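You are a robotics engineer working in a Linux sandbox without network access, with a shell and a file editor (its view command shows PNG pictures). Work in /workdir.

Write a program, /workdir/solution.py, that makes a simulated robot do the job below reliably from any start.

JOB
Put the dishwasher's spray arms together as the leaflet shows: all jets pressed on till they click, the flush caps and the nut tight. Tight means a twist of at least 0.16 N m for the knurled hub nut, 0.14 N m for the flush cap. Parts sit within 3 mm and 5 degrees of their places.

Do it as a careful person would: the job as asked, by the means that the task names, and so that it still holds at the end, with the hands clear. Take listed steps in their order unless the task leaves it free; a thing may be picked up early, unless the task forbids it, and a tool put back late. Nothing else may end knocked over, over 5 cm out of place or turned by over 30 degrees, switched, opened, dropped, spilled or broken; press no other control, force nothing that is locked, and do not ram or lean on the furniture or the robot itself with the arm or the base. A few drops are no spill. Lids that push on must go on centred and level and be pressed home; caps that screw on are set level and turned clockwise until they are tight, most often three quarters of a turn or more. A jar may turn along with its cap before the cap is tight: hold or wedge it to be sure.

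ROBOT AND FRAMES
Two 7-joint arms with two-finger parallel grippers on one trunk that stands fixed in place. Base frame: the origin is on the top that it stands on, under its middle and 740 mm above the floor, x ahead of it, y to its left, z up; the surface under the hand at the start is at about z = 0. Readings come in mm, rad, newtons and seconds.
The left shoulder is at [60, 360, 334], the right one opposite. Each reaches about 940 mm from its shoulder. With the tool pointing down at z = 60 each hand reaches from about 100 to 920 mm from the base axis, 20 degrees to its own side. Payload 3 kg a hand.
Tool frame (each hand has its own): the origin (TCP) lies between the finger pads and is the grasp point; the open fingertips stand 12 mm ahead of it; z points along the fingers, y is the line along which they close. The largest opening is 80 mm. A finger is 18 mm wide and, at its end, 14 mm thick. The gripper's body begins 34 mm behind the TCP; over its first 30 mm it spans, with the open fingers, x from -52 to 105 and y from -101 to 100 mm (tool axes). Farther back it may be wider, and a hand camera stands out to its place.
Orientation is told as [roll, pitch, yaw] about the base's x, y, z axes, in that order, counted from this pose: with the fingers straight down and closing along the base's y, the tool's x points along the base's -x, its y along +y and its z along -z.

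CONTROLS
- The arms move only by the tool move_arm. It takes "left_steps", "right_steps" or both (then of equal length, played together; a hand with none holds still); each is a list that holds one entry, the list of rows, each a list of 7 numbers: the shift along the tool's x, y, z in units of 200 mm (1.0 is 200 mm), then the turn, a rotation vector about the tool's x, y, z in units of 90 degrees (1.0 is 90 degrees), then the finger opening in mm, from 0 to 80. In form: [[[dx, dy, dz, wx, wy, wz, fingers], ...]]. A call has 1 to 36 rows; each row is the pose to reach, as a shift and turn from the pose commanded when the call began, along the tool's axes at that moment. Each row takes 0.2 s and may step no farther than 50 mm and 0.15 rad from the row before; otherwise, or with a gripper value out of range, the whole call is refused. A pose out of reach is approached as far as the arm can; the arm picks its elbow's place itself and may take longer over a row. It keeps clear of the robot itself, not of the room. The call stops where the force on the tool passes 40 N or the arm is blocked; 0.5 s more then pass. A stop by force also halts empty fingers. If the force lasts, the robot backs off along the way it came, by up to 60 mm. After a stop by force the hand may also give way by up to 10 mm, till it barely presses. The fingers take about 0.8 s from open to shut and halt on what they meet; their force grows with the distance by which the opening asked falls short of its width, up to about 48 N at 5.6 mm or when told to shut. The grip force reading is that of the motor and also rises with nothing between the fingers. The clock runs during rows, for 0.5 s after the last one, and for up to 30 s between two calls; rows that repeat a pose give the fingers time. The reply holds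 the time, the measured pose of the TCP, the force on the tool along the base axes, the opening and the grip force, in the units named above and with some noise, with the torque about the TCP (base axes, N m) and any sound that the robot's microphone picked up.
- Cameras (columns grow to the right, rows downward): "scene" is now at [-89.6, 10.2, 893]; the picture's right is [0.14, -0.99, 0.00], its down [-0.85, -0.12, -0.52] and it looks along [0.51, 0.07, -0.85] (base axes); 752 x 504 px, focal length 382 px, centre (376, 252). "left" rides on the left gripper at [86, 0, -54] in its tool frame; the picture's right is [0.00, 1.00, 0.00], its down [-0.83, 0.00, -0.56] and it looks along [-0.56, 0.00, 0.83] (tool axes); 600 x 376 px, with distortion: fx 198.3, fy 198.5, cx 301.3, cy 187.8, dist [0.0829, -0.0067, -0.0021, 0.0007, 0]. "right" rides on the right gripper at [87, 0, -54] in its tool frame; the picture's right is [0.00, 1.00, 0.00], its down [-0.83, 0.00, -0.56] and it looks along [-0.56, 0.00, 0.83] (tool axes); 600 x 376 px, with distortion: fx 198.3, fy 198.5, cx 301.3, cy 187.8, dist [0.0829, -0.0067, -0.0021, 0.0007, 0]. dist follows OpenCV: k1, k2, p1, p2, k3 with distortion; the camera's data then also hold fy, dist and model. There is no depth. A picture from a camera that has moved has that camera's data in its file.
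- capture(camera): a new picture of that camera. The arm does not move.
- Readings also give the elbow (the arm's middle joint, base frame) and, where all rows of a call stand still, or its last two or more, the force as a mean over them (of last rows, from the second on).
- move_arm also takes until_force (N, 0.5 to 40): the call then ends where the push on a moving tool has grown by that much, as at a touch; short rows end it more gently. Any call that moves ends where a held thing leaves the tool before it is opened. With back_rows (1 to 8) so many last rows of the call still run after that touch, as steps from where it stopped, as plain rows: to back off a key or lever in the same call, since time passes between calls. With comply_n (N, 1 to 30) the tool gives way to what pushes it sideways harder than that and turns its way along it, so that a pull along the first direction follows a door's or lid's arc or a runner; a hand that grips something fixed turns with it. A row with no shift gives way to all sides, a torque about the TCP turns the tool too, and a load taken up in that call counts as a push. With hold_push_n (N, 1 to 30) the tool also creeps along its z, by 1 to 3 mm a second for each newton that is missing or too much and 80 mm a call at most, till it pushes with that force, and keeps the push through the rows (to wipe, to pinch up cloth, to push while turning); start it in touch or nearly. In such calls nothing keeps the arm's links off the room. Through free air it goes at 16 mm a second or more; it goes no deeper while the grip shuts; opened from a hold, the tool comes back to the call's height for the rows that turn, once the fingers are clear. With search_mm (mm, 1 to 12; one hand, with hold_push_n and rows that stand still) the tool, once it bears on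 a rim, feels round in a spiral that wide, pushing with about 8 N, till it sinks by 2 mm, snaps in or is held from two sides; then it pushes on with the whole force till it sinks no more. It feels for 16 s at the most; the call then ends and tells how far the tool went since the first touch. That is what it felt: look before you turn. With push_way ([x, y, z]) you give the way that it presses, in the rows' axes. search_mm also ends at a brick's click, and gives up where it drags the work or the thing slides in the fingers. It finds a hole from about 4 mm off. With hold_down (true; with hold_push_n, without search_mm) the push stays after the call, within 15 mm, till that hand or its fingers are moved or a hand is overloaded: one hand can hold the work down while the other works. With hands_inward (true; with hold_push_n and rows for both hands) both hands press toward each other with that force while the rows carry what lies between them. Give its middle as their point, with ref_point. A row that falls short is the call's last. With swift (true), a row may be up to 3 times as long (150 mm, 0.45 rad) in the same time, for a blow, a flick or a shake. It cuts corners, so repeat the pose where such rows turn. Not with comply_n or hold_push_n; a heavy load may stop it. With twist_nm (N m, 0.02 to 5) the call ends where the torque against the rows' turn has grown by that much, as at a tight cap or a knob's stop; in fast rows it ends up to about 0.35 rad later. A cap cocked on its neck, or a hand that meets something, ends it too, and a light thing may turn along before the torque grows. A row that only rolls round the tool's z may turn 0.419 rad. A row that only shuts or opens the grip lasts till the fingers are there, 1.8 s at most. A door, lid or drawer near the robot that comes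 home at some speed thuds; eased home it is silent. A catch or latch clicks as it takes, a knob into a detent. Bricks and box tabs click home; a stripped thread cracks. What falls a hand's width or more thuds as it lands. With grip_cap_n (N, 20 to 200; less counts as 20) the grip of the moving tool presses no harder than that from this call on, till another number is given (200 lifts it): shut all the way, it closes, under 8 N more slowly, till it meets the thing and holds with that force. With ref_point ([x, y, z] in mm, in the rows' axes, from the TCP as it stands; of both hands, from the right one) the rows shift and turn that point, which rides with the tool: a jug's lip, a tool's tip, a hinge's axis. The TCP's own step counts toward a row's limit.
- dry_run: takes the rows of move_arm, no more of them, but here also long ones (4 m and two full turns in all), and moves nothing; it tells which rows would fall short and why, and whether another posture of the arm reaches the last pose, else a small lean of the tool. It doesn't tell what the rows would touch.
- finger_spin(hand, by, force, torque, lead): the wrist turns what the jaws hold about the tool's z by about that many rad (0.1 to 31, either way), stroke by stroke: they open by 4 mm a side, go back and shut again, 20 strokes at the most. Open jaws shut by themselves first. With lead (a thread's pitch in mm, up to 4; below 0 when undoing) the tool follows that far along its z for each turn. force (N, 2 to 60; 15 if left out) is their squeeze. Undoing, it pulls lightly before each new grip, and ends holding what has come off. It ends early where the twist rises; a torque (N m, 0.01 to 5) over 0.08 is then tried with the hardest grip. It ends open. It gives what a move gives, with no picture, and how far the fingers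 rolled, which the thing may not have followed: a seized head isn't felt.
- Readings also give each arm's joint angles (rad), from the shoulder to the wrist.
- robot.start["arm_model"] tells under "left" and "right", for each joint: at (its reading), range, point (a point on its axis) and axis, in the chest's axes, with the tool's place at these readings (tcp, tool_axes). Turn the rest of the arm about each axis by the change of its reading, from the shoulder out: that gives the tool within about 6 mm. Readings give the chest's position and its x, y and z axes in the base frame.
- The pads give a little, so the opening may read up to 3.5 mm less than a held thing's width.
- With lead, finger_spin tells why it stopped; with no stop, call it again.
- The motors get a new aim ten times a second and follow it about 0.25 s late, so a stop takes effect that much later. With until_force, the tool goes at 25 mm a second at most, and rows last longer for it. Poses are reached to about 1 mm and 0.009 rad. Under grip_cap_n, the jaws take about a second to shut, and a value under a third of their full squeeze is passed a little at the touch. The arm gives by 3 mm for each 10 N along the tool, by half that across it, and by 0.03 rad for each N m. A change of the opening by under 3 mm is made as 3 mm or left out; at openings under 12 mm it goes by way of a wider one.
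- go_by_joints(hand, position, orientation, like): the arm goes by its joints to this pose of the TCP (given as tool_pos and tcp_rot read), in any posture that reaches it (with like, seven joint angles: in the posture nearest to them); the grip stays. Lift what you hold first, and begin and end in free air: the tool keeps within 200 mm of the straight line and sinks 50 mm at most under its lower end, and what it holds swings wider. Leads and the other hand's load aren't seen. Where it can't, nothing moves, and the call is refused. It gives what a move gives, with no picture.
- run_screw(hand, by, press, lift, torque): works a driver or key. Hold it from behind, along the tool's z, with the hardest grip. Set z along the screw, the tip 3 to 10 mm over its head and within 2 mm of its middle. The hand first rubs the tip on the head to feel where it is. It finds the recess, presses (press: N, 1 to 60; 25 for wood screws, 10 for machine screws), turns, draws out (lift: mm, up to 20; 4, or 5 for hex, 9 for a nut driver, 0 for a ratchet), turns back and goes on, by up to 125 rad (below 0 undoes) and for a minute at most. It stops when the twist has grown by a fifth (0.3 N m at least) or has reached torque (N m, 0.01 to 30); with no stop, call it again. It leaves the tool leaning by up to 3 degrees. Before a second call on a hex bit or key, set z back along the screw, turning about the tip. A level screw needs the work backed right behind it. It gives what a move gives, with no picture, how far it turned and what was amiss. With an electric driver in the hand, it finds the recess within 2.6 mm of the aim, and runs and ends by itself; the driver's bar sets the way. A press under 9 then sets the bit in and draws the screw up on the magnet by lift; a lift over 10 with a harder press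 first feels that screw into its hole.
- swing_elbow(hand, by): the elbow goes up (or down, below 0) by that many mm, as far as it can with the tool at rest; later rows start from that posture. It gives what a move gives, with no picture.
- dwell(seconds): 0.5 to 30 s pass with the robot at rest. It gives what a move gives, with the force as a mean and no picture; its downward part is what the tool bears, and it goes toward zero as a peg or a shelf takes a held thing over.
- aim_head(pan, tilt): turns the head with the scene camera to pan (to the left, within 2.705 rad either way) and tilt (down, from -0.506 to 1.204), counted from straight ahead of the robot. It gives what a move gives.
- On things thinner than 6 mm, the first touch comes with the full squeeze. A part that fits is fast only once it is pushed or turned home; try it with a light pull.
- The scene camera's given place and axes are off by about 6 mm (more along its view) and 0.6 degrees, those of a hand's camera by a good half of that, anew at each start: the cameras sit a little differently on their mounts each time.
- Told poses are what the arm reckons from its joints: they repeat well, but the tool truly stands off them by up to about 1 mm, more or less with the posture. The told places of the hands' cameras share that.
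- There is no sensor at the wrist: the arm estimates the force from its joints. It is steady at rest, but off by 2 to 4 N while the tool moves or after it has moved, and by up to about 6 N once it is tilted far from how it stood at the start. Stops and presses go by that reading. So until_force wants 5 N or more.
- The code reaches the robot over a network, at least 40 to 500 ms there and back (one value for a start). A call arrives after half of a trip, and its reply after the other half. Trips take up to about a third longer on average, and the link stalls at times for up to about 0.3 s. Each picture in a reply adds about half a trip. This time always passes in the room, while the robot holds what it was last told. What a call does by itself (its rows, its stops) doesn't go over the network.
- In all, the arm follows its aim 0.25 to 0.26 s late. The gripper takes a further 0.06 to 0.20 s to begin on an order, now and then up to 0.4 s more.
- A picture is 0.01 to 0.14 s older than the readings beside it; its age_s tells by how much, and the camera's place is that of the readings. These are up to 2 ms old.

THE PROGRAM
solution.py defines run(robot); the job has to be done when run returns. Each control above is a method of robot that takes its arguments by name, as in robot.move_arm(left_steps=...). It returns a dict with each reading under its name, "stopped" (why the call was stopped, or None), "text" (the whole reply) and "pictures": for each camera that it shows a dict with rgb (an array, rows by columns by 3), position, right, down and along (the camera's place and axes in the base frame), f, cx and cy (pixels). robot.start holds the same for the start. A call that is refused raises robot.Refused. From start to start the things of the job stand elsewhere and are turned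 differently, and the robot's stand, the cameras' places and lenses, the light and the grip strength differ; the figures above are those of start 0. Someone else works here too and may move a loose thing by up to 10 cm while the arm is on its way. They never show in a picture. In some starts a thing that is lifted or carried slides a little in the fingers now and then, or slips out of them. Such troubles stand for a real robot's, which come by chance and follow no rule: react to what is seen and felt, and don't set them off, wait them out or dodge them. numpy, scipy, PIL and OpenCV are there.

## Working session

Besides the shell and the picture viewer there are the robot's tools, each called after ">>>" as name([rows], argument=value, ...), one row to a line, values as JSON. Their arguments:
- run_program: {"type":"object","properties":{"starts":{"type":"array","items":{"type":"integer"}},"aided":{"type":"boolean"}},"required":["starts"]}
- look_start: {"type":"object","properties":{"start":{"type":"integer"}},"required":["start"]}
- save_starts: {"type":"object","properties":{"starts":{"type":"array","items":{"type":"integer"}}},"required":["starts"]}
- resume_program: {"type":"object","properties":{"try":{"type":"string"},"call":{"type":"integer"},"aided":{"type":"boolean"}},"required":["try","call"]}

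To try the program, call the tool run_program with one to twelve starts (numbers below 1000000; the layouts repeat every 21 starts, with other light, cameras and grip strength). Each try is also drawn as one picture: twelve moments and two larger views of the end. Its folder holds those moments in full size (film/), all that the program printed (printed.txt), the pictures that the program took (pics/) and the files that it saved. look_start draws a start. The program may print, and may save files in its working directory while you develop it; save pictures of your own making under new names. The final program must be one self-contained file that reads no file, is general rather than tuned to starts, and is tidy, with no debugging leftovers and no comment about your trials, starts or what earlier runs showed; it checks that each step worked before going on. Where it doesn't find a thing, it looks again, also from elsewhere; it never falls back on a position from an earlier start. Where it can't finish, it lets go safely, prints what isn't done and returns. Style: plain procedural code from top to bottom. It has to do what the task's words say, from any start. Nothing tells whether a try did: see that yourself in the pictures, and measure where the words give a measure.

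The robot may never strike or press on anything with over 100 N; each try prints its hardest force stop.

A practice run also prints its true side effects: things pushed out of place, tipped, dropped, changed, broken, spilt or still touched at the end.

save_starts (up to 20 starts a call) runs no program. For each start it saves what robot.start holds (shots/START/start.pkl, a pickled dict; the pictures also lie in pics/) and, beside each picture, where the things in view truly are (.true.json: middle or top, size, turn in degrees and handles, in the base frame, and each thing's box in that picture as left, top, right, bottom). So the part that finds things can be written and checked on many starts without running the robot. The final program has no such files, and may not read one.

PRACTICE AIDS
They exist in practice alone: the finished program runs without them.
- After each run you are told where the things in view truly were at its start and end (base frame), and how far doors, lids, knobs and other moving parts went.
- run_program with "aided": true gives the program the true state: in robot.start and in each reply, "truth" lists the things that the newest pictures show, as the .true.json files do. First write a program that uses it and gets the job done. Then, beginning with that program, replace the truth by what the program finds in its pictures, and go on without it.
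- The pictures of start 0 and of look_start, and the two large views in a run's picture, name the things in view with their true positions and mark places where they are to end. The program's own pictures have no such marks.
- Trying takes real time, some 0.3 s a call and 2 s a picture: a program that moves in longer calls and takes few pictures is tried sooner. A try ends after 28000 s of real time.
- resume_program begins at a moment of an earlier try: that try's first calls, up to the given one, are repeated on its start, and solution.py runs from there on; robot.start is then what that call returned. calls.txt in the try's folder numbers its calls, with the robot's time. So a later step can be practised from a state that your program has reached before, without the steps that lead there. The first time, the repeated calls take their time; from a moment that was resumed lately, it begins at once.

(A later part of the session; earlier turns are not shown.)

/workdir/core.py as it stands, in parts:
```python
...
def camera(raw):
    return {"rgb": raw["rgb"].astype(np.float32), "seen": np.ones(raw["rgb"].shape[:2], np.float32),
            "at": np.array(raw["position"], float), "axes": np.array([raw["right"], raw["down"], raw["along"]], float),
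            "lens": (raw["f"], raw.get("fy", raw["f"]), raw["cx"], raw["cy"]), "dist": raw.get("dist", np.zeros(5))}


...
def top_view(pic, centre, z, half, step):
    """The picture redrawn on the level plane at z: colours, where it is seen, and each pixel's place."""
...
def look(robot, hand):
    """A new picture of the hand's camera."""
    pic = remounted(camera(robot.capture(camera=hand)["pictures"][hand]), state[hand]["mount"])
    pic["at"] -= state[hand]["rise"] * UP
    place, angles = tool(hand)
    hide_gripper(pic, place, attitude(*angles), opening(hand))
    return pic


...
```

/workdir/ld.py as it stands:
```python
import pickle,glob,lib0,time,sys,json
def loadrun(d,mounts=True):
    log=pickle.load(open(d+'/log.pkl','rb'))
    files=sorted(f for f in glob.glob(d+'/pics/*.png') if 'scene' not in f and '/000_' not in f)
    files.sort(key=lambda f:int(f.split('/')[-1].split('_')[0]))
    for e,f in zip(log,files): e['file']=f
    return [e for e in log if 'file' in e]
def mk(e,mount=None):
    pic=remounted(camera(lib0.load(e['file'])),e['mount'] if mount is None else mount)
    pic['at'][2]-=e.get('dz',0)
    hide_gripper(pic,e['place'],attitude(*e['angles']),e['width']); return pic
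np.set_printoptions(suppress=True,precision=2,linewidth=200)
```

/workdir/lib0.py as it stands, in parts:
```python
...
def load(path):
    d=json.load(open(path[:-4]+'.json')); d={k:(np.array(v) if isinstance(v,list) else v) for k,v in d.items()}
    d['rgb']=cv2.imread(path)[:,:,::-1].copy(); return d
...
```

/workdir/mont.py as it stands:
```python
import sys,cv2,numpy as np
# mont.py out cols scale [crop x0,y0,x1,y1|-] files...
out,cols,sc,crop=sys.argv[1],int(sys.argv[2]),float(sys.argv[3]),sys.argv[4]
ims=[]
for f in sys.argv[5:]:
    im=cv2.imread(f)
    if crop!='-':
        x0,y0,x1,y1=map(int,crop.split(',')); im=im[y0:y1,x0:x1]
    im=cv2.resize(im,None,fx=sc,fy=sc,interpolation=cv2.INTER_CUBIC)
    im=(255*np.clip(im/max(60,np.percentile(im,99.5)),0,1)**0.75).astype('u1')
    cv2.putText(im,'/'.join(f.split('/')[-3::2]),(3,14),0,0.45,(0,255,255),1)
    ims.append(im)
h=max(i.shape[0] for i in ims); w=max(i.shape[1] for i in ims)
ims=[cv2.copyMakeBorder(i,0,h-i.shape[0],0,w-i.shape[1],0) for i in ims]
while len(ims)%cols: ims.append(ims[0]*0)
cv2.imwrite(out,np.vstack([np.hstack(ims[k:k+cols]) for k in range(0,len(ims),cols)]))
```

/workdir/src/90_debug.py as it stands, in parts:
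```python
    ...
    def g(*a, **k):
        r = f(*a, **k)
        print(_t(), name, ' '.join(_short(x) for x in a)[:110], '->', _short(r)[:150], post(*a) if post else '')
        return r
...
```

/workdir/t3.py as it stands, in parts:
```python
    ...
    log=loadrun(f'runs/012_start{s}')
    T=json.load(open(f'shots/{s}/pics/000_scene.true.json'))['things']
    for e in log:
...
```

```bash
cd /workdir && cat > t11.py <<'E'
exec(open('core.py').read()); exec(open('ld.py').read())
# moves of loose things seen in truth
for s in (0,1,2,3,8,15):
    log=pickle.load(open(f'runs/014_start{s}/log.pkl','rb'))
    known=[]
    for e in log:
        for t in e['truth'] or []:
            c=np.array(t['centre'])
            if e['load'] and np.linalg.norm(c[:2]-e['place'][:2])<15: continue
            if not any(n==t['name'] and np.linalg.norm(c-k)<4 for n,k in known):
                known.append((t['name'],c)); 
                if e['call']>36: print(s,e['call'],e['tag'],t['name'],c,t['yaw'],t['tilt'])
E
python3 t11.py | cut -c1-150
```

```text
0 66 press on the blue jet at -154 mm blue wash jet [489. -41.  29.] -77.0 0
0 99 press on the blue jet at -112 mm wash arm [481. 109.  34.] -88.0 0
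0 99 press on the blue jet at -112 mm blue wash jet [486. -45.  29.] -78.0 0
0 99 press on the blue jet at -112 mm blue wash jet [485.  -3.  29.] -79.0 0
0 127 press on the blue jet at -70 mm blue wash jet [486.  38.  29.] 108.0 0
0 154 press on the blue jet at 70 mm blue wash jet [493. -44.  29.] -77.0 0
0 154 press on the blue jet at 70 mm blue wash jet [490.  -2.  29.] -78.0 0
0 154 press on the blue jet at 70 mm blue wash jet [480. 179.  29.] -5.0 0
1 64 press on the blue jet at -154 mm blue wash jet [ 448. -121.   29.] -90.0 0
1 88 press on the blue jet at -112 mm blue wash jet [450. -79.  29.] -90.0 0
1 115 press on the blue jet at -70 mm blue wash jet [450. -37.  29.] 113.0 0
1 141 press on the blue jet at 70 mm blue wash jet [452. 102.  29.] -90.0 0
1 184 press on the blue jet at 112 mm blue wash jet [453. 144.  29.] 118.0 0
1 210 press on the blue jet at 154 mm blue wash jet [453. 186.  29.] -117.0 0
1 234 put on the right flush cap flush cap [ 446. -175.   31.] -88.0 0
1 295 put on the left flush cap wash arm [447.  33.  34.] 89.0 0
1 295 put on the left flush cap blue wash jet [445. -79.  29.] -90.0 0
1 295 put on the left flush cap blue wash jet [ 443. -121.   29.] -90.0 0
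1 295 put on the left flush cap blue wash jet [446. -37.  29.] 113.0 0
1 295 put on the left flush cap flush cap [ 442. -175.   27.] -89.0 0
1 312 put on the left flush cap flush cap [ 336. -106.    7.] -87.0 0
1 334 put on the left flush cap flush cap [452. 241.  31.] -87.0 0
1 349 tighten the left flush cap blue wash jet [449. 145.  29.] 117.0 0
1 349 tighten the left flush cap blue wash jet [448. 103.  29.] -90.0 0
1 405 put on the hub seal flush cap [451. 241.  27.] -87.0 0
1 430 put on the hub seal hub seal [446.  33.  30.] -86.0 0
1 430 put on the hub seal blue wash jet [449. 187.  29.] -118.0 0
1 454 put on the rinse arm rinse arm [447.  33.  43.] -91.0 0
1 478 put on the washer bearing washer [446.  34.  50.] -87.0 0
1 505 put on the hub nut knurled hub nut [446.  34.  67.] -86.0 0
1 611 tighten the hub nut flush cap [447. 242.  27.] -86.0 0
2 66 press on the blue jet at -154 mm blue wash jet [ 438. -136.   29.] 52.0 0
2 72 press on the blue jet at -112 mm blue wash jet [334. 328.  13.] -83.0 0
2 74 press on the blue jet at -112 mm blue wash jet [333. 302.  13.] -82.0 0
2 102 press on the blue jet at -112 mm blue wash jet [438. -93.  29.] -82.0 0
2 132 press on the blue jet at -70 mm wash arm [437.  22.  34.] -90.0 0
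2 132 press on the blue jet at -70 mm blue wash jet [ 438. -132.   29.] 52.0 0
2 132 press on the blue jet at -70 mm blue wash jet [437. -48.  29.] -83.0 0
2 161 press on the blue jet at 70 mm blue wash jet [436.  94.  29.] -82.0 0
2 161 press on the blue jet at 70 mm blue wash jet [438. -88.  29.] -82.0 0
2 200 press on the blue jet at 112 mm blue wash jet [435. 137.  29.] 32.0 0
2 230 press on the blue jet at 154 mm wash arm [436.  27.  34.] -89.0 0
2 230 press on the blue jet at 154 mm blue wash jet [ 437. -127.   29.] 52.0 0
2 230 press on the blue jet at 154 mm blue wash jet [434. 181.  29.] -119.0 0
2 230 press on the blue jet at 154 mm blue wash jet [436. -43.  29.] -83.0 0
2 259 put on the right flush cap blue wash jet [435.  98.  29.] -82.0 0
2 259 put on the right flush cap blue wash jet [437. -84.  29.] -82.0 0
2 259 put on the right flush cap flush cap [ 437. -180.   31.] -92.0 0
2 327 put on the left flush cap flush cap [ 436. -180.   27.] -105.0 0
2 344 put on the left flush cap flush cap [ 326. -111.    7.] -91.0 0
2 363 put on the left flush cap blue wash jet [434. 141.  29.] 32.0 0
2 363 put on the left flush cap flush cap [433. 237.  31.] -92.0 0
2 427 tighten the left flush cap flush cap [432. 237.  27.] -91.0 0
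2 554 tighten the left flush cap blue wash jet [430. 183.  29.] -118.0 0
2 600 tighten the left flush cap flush cap [428. 237.  27.] -91.0 0
2 632 tighten the left flush cap wash arm [431.  29.  34.] -88.0 0
2 632 tighten the left flush cap blue wash jet [430.  99.  29.] -81.0 0
2 632 tighten the left flush cap blue wash jet [428. 141.  29.] 33.0 0
2 673 tighten the left flush cap blue wash jet [425. 183.  29.] -117.0 0
2 673 tighten the left flush cap flush cap [423. 237.  27.] -90.0 0
2 757 put on the hub seal hub seal [430.  30.  30.] -92.0 0
2 757 put on the hub seal blue wash jet [433. -40.  29.] -81.0 0
2 783 put on the rinse arm rinse arm [430.  31.  43.] -88.0 0
2 783 put on the rinse arm blue wash jet [ 437. -123.   29.] 54.0 0
2 783 put on the rinse arm flush cap [ 439. -177.   27.] -103.0 0
2 812 put on the washer bearing washer [431.  31.  50.] -91.0 0
2 842 put on the hub nut knurled hub nut [430.  31.  67.] -91.0 0
2 895 tighten the hub nut blue wash jet [434. -81.  29.] -80.0 0
2 924 tighten the hub nut blue wash jet [427. 102.  29.] -80.0 0
2 936 tighten the hub nut blue wash jet [425. 144.  29.] 34.0 0
3 65 press on the blue jet at -154 mm blue wash jet [478. -21.  29.] -86.0 0
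3 96 press on the blue jet at -112 mm blue wash jet [480.  22.  29.] -85.0 0
3 127 press on the blue jet at -70 mm blue wash jet [480.  65.  29.] -108.0 0
3 157 press on the blue jet at 70 mm blue wash jet [485. 204.  29.] -86.0 0
3 184 press on the blue jet at 112 mm blue wash jet [487. 247.  29.] -59.0 0
3 210 press on the blue jet at 154 mm blue wash jet [488. 289.  29.] -88.0 0
3 235 put on the right flush cap wash arm [482. 136.  34.] -92.0 0
3 235 put on the right flush cap flush cap [474. -72.  31.] -96.0 0
3 300 put on the left flush cap blue wash jet [476. -17.  29.] -86.0 0
3 300 put on the left flush cap flush cap [475. -71.  27.] -95.0 0
3 317 put on the left flush cap flush cap [368.  -2.   7.] -93.0 0
3 334 put on the left flush cap flush cap [488. 345.  31.] -93.0 0
3 402 put on the hub seal flush cap [489. 345.  27.] -93.0 0
3 437 put on the hub seal hub seal [484. 138.  30.] -95.0 0
3 437 put on the hub seal blue wash jet [479.  26.  29.] -85.0 0
3 437 put on the hub seal blue wash jet [486. 208.  29.] -85.0 0
3 466 put on the rinse arm rinse arm [483. 139.  43.] -92.0 0
3 466 put on the rinse arm blue wash jet [489. 293.  29.] -88.0 0
3 466 put on the rinse arm blue wash jet [487. 251.  29.] -59.0 0
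3 466 put on the rinse arm blue wash jet [481.  69.  29.] -108.0 0
3 502 put on the washer bearing washer [484. 139.  50.] -93.0 0
3 530 put on the hub nut knurled hub nut [484. 139.  67.] -94.0 0
3 551 tighten the hub nut blue wash jet [480. -15.  29.] -85.0 0
3 562 tighten the hub nut flush cap [479. -69.  27.] -95.0 0
3 576 tighten the hub nut wash arm [485. 139.  34.] -91.0 0
3 589 tighten the hub nut blue wash jet [483.  27.  29.] -84.0 0
3 612 tighten the hub nut blue wash jet [484. -15.  29.] -84.0 0
3 612 tighten the hub nut blue wash jet [485.  69.  29.] -106.0 0
3 612 tighten the hub nut flush cap [484. -69.  27.] -94.0 0
8 61 press on the blue jet at -154 mm blue wash jet [ 433. -192.   29.] 132.0 0
8 90 press on the blue jet at -112 mm blue wash jet [ 435. -150.   29.] -84.0 0
8 123 press on the blue jet at -70 mm blue wash jet [ 437. -107.   29.] -84.0 0
15 64 press on the blue jet at -154 mm blue wash jet [ 433. -136.   29.] -65.0 0
15 94 press on the blue jet at -112 mm blue wash jet [436. -93.  29.] -90.0 0
15 120 press on the blue jet at -70 mm blue wash jet [440. -49.  29.] -89.0 0
15 148 press on the blue jet at 70 mm blue wash jet [453.  90.  29.] -90.0 0
15 207 press on the blue jet at 112 mm red rinse jet [499. 405.  13.] -90.0 0
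15 207 press on the blue jet at 112 mm white rinse jet [532. 275.   9.] -15.0 0
15 207 press on the blue jet at 112 mm white rinse jet [556. 405.  13.] -90.0 0
15 222 press on the blue jet at 112 mm blue wash jet [440. 273.   9.] 171.0 0
```

```bash
cd /workdir && ls shots/0 shots/0/pics; cat > t12.py <<'E'
import json,glob,numpy as np
for s in range(20):
    T={}
    for f in glob.glob(f'shots/{s}/**/*.true.json',recursive=True):
        d=json.load(open(f)); d=d if isinstance(d,list) else d.get('things',d)
        for t in d: T[(t['name'],tuple(t.get('centre',t.get('middle'))))]=t
    T=list(T.values())
    tray=[t for t in T if t['name']=='grey jet tray']; leaf=[t for t in T if 'leaflet' in t['name']]
    if not tray: print(s,'no tray',set(t['name'] for t in T)); continue
    tray=tray[0]; c=np.array(tray['centre'][:2]); a=np.radians(tray['yaw']); R=np.array([[np.cos(a),np.sin(a)],[-np.sin(a),np.cos(a)]])
    print(s,'tray',tray['centre'],tray['size'],tray['yaw'],tray.get('foot_top_z'),'leaf',[(l['centre'],l['size'],l['yaw']) for l in leaf], sum('jet' in t['name'] and 'tray' not in t['name'] for t in T))
    for t in T:
        if t['name'].endswith('jet'):
            p=R@(np.array(t['centre'][:2])-c); g=np.abs(p)-np.array(tray['size'][:2])/2
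            d=np.hypot(*np.maximum(g,0)) if g.max()>0 else g.max()
            r=t['size'][0]/2
            if -22<d<34: print('     ',t['name'],t['centre'],'edge dist %.1f'%d,'side',('y' if g[0]>g[1] else 'x'),p.round(0), 'tilt',t['tilt'])
E
python3 t12.py
```

```text
shots/0:
pics
start.pkl

shots/0/pics:
000_left.json
000_left.png
000_left.true.json
000_right.json
000_right.png
000_right.true.json
000_scene.json
000_scene.png
000_scene.true.json
0 no tray {'red rinse jet', 'knurled hub nut', 'blue wash jet', 'white rinse jet', 'flush cap', 'hub seal', 'rinse arm', 'bearing washer', 'wash arm'}
1 no tray {'red rinse jet', 'knurled hub nut', 'blue wash jet', 'white rinse jet', 'flush cap', 'hub seal', 'rinse arm', 'bearing washer', 'wash arm'}
2 no tray {'red rinse jet', 'knurled hub nut', 'blue wash jet', 'white rinse jet', 'flush cap', 'hub seal', 'rinse arm', 'bearing washer', 'wash arm'}
3 no tray {'red rinse jet', 'knurled hub nut', 'blue wash jet', 'white rinse jet', 'flush cap', 'hub seal', 'rinse arm', 'bearing washer', 'wash arm'}
4 no tray {'red rinse jet', 'knurled hub nut', 'blue wash jet', 'white rinse jet', 'flush cap', 'hub seal', 'rinse arm', 'bearing washer', 'wash arm'}
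5 no tray {'red rinse jet', 'knurled hub nut', 'blue wash jet', 'white rinse jet', 'flush cap', 'hub seal', 'rinse arm', 'bearing washer', 'wash arm'}
6 no tray {'red rinse jet', 'knurled hub nut', 'blue wash jet', 'white rinse jet', 'flush cap', 'hub seal', 'rinse arm', 'bearing washer', 'wash arm'}
7 no tray {'red rinse jet', 'knurled hub nut', 'blue wash jet', 'white rinse jet', 'flush cap', 'hub seal', 'rinse arm', 'bearing washer', 'wash arm'}
8 no tray {'red rinse jet', 'knurled hub nut', 'blue wash jet', 'white rinse jet', 'flush cap', 'hub seal', 'rinse arm', 'bearing washer', 'wash arm'}
9 no tray {'red rinse jet', 'knurled hub nut', 'blue wash jet', 'white rinse jet', 'flush cap', 'hub seal', 'rinse arm', 'bearing washer', 'wash arm'}
10 no tray {'red rinse jet', 'knurled hub nut', 'blue wash jet', 'white rinse jet', 'flush cap', 'hub seal', 'rinse arm', 'bearing washer', 'wash arm'}
11 no tray {'red rinse jet', 'knurled hub nut', 'blue wash jet', 'white rinse jet', 'flush cap', 'hub seal', 'rinse arm', 'bearing washer', 'wash arm'}
12 no tray {'red rinse jet', 'knurled hub nut', 'blue wash jet', 'white rinse jet', 'flush cap', 'hub seal', 'rinse arm', 'bearing washer', 'wash arm'}
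13 no tray {'red rinse jet', 'knurled hub nut', 'blue wash jet', 'white rinse jet', 'flush cap', 'hub seal', 'rinse arm', 'bearing washer', 'wash arm'}
14 no tray {'red rinse jet', 'knurled hub nut', 'blue wash jet', 'white rinse jet', 'flush cap', 'hub seal', 'rinse arm', 'bearing washer', 'wash arm'}
15 no tray {'red rinse jet', 'knurled hub nut', 'blue wash jet', 'white rinse jet', 'flush cap', 'hub seal', 'rinse arm', 'bearing washer', 'wash arm'}
16 no tray {'red rinse jet', 'knurled hub nut', 'blue wash jet', 'white rinse jet', 'flush cap', 'hub seal', 'rinse arm', 'bearing washer', 'wash arm'}
17 no tray {'red rinse jet', 'knurled hub nut', 'blue wash jet', 'white rinse jet', 'flush cap', 'hub seal', 'rinse arm', 'bearing washer', 'wash arm'}
18 no tray {'red rinse jet', 'knurled hub nut', 'blue wash jet', 'white rinse jet', 'flush cap', 'hub seal', 'rinse arm', 'bearing washer', 'wash arm'}
19 no tray {'red rinse jet', 'knurled hub nut', 'blue wash jet', 'white rinse jet', 'flush cap', 'hub seal', 'rinse arm', 'bearing washer', 'wash arm'}
```

```bash
cd /workdir && cat > t13.py <<'E'
exec(open('core.py').read()); exec(open('ld.py').read())
log=loadrun('runs/014_start15')
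print([(e['call'],e['file'].split('/')[-1],e['place'].round(0)) for e in log if 160<e['call']<180])
print(set(t['name'] for e in log for t in e['truth'] or []))
ims=[]
for e in log:
    if e['call'] in (164,166,174):
        pic=mk(e); rgb,seen,_=top_view(pic,(439,279),7,(60,70),0.3); ims.append(np.clip(rgb*seen[...,None],0,255).astype(np.uint8)[::-1,::-1])
cv2.imwrite('v/rim.png',np.hstack(ims)[...,::-1])
E
python3 t13.py; python3 mont.py v/sc15.png 1 1.8 - shots/15/pics/000_scene.png
```

```text
[(162, '191_left.png', array([399., 301., 130.])), (164, '193_left.png', array([439., 278.,  96.])), (166, '195_left.png', array([439., 279.,  38.])), (170, '200_left.png', array([438., 279., 129.])), (172, '202_left.png', array([439., 218., 130.])), (174, '204_left.png', array([439., 280.,  95.])), (178, '208_left.png', array([439., 279.,  37.]))]
{'wash arm', 'hub seal', 'blue wash jet', 'red rinse jet', 'white rinse jet', 'rinse arm', 'flush cap', 'bearing washer', 'knurled hub nut'}
```

View /workdir/v/rim.png

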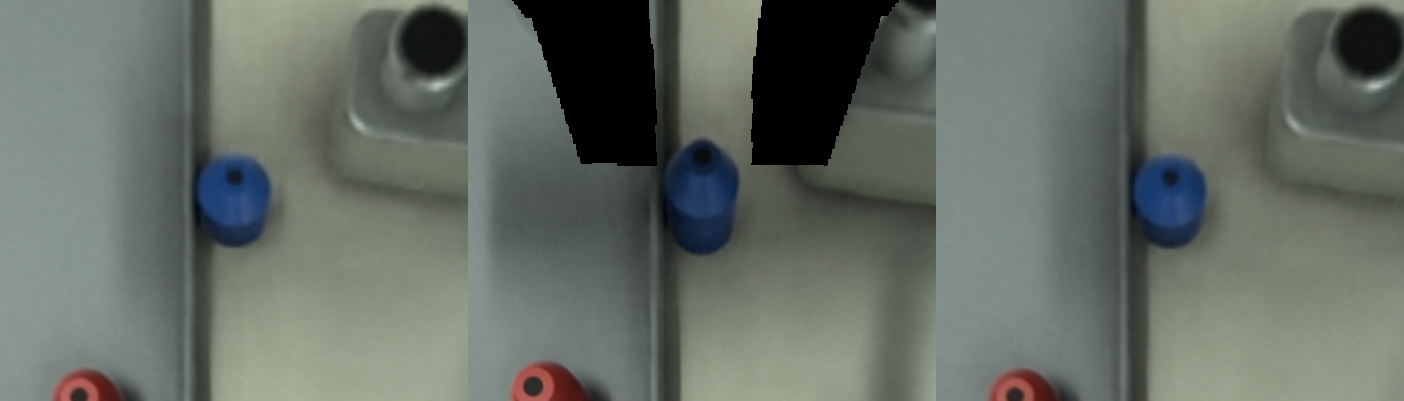

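View /workdir/v/sc15.png

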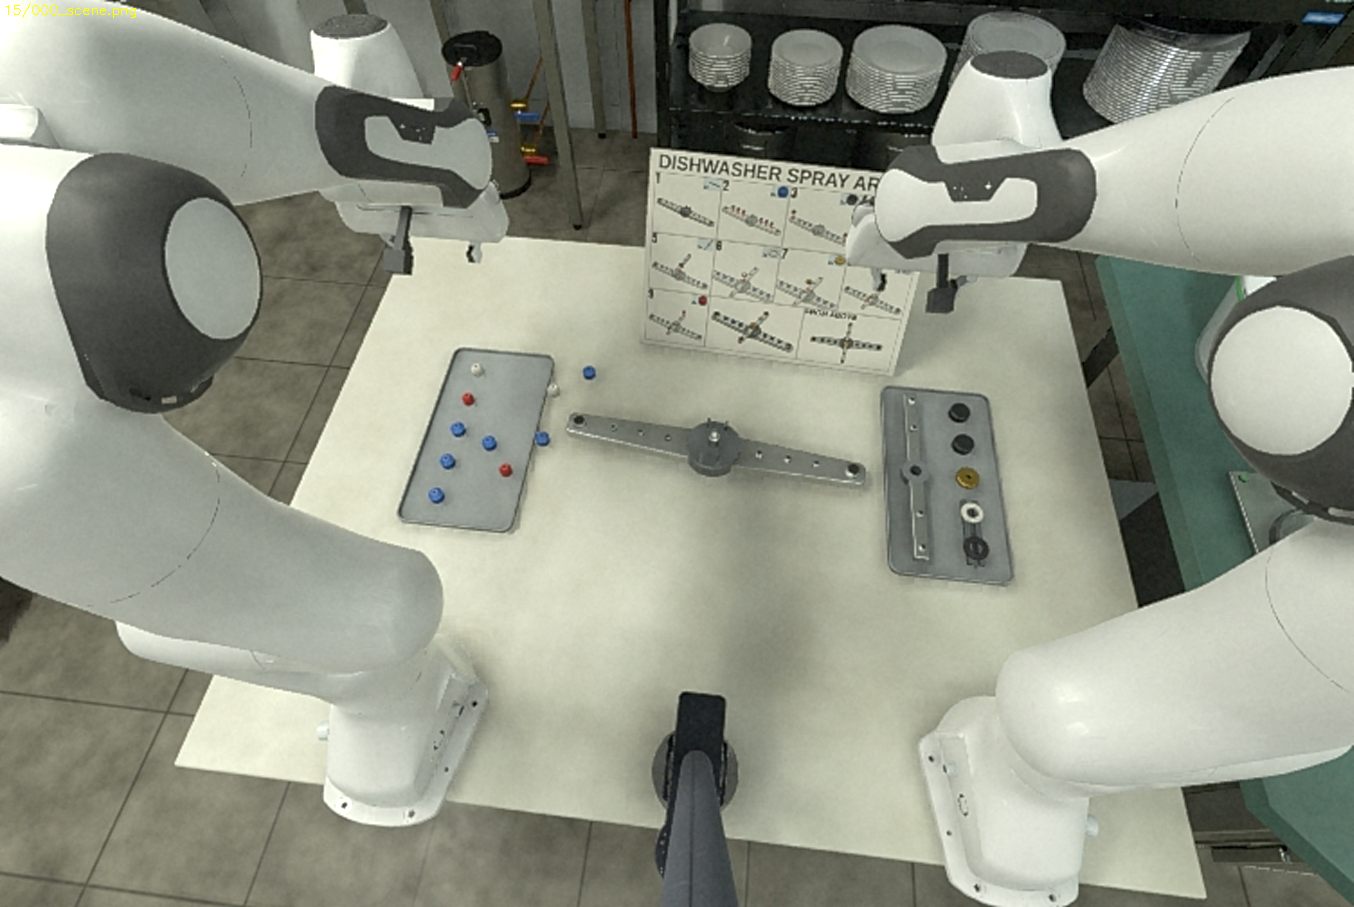

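```bash
cd /workdir && cat > t14.py <<'E'
exec(open('core.py').read()); import pickle,json
ims=[]
for s in range(20):
    st=pickle.load(open(f'shots/{s}/start.pkl','rb')); pic=camera(st['pictures']['scene'])
    T=json.load(open(f'shots/{s}/pics/000_scene.true.json')); T=T if isinstance(T,list) else T['things']
    w=[t for t in T if t['name']=='wash arm'][0]['centre']
    rgb,seen,_=top_view(pic,(490,w[1]+270),5,(230,210),1.2)
    im=np.ascontiguousarray(np.clip(rgb,0,255).astype(np.uint8)[::-1,::-1]); cv2.putText(im,str(s),(5,20),0,0.7,(255,255,0),2); ims.append(im)
cv2.imwrite('v/jets20.png',np.vstack([np.hstack(ims[k:k+5]) for k in range(0,20,5)])[...,::-1])
E
python3 t14.py
```

```text
(no output)
```

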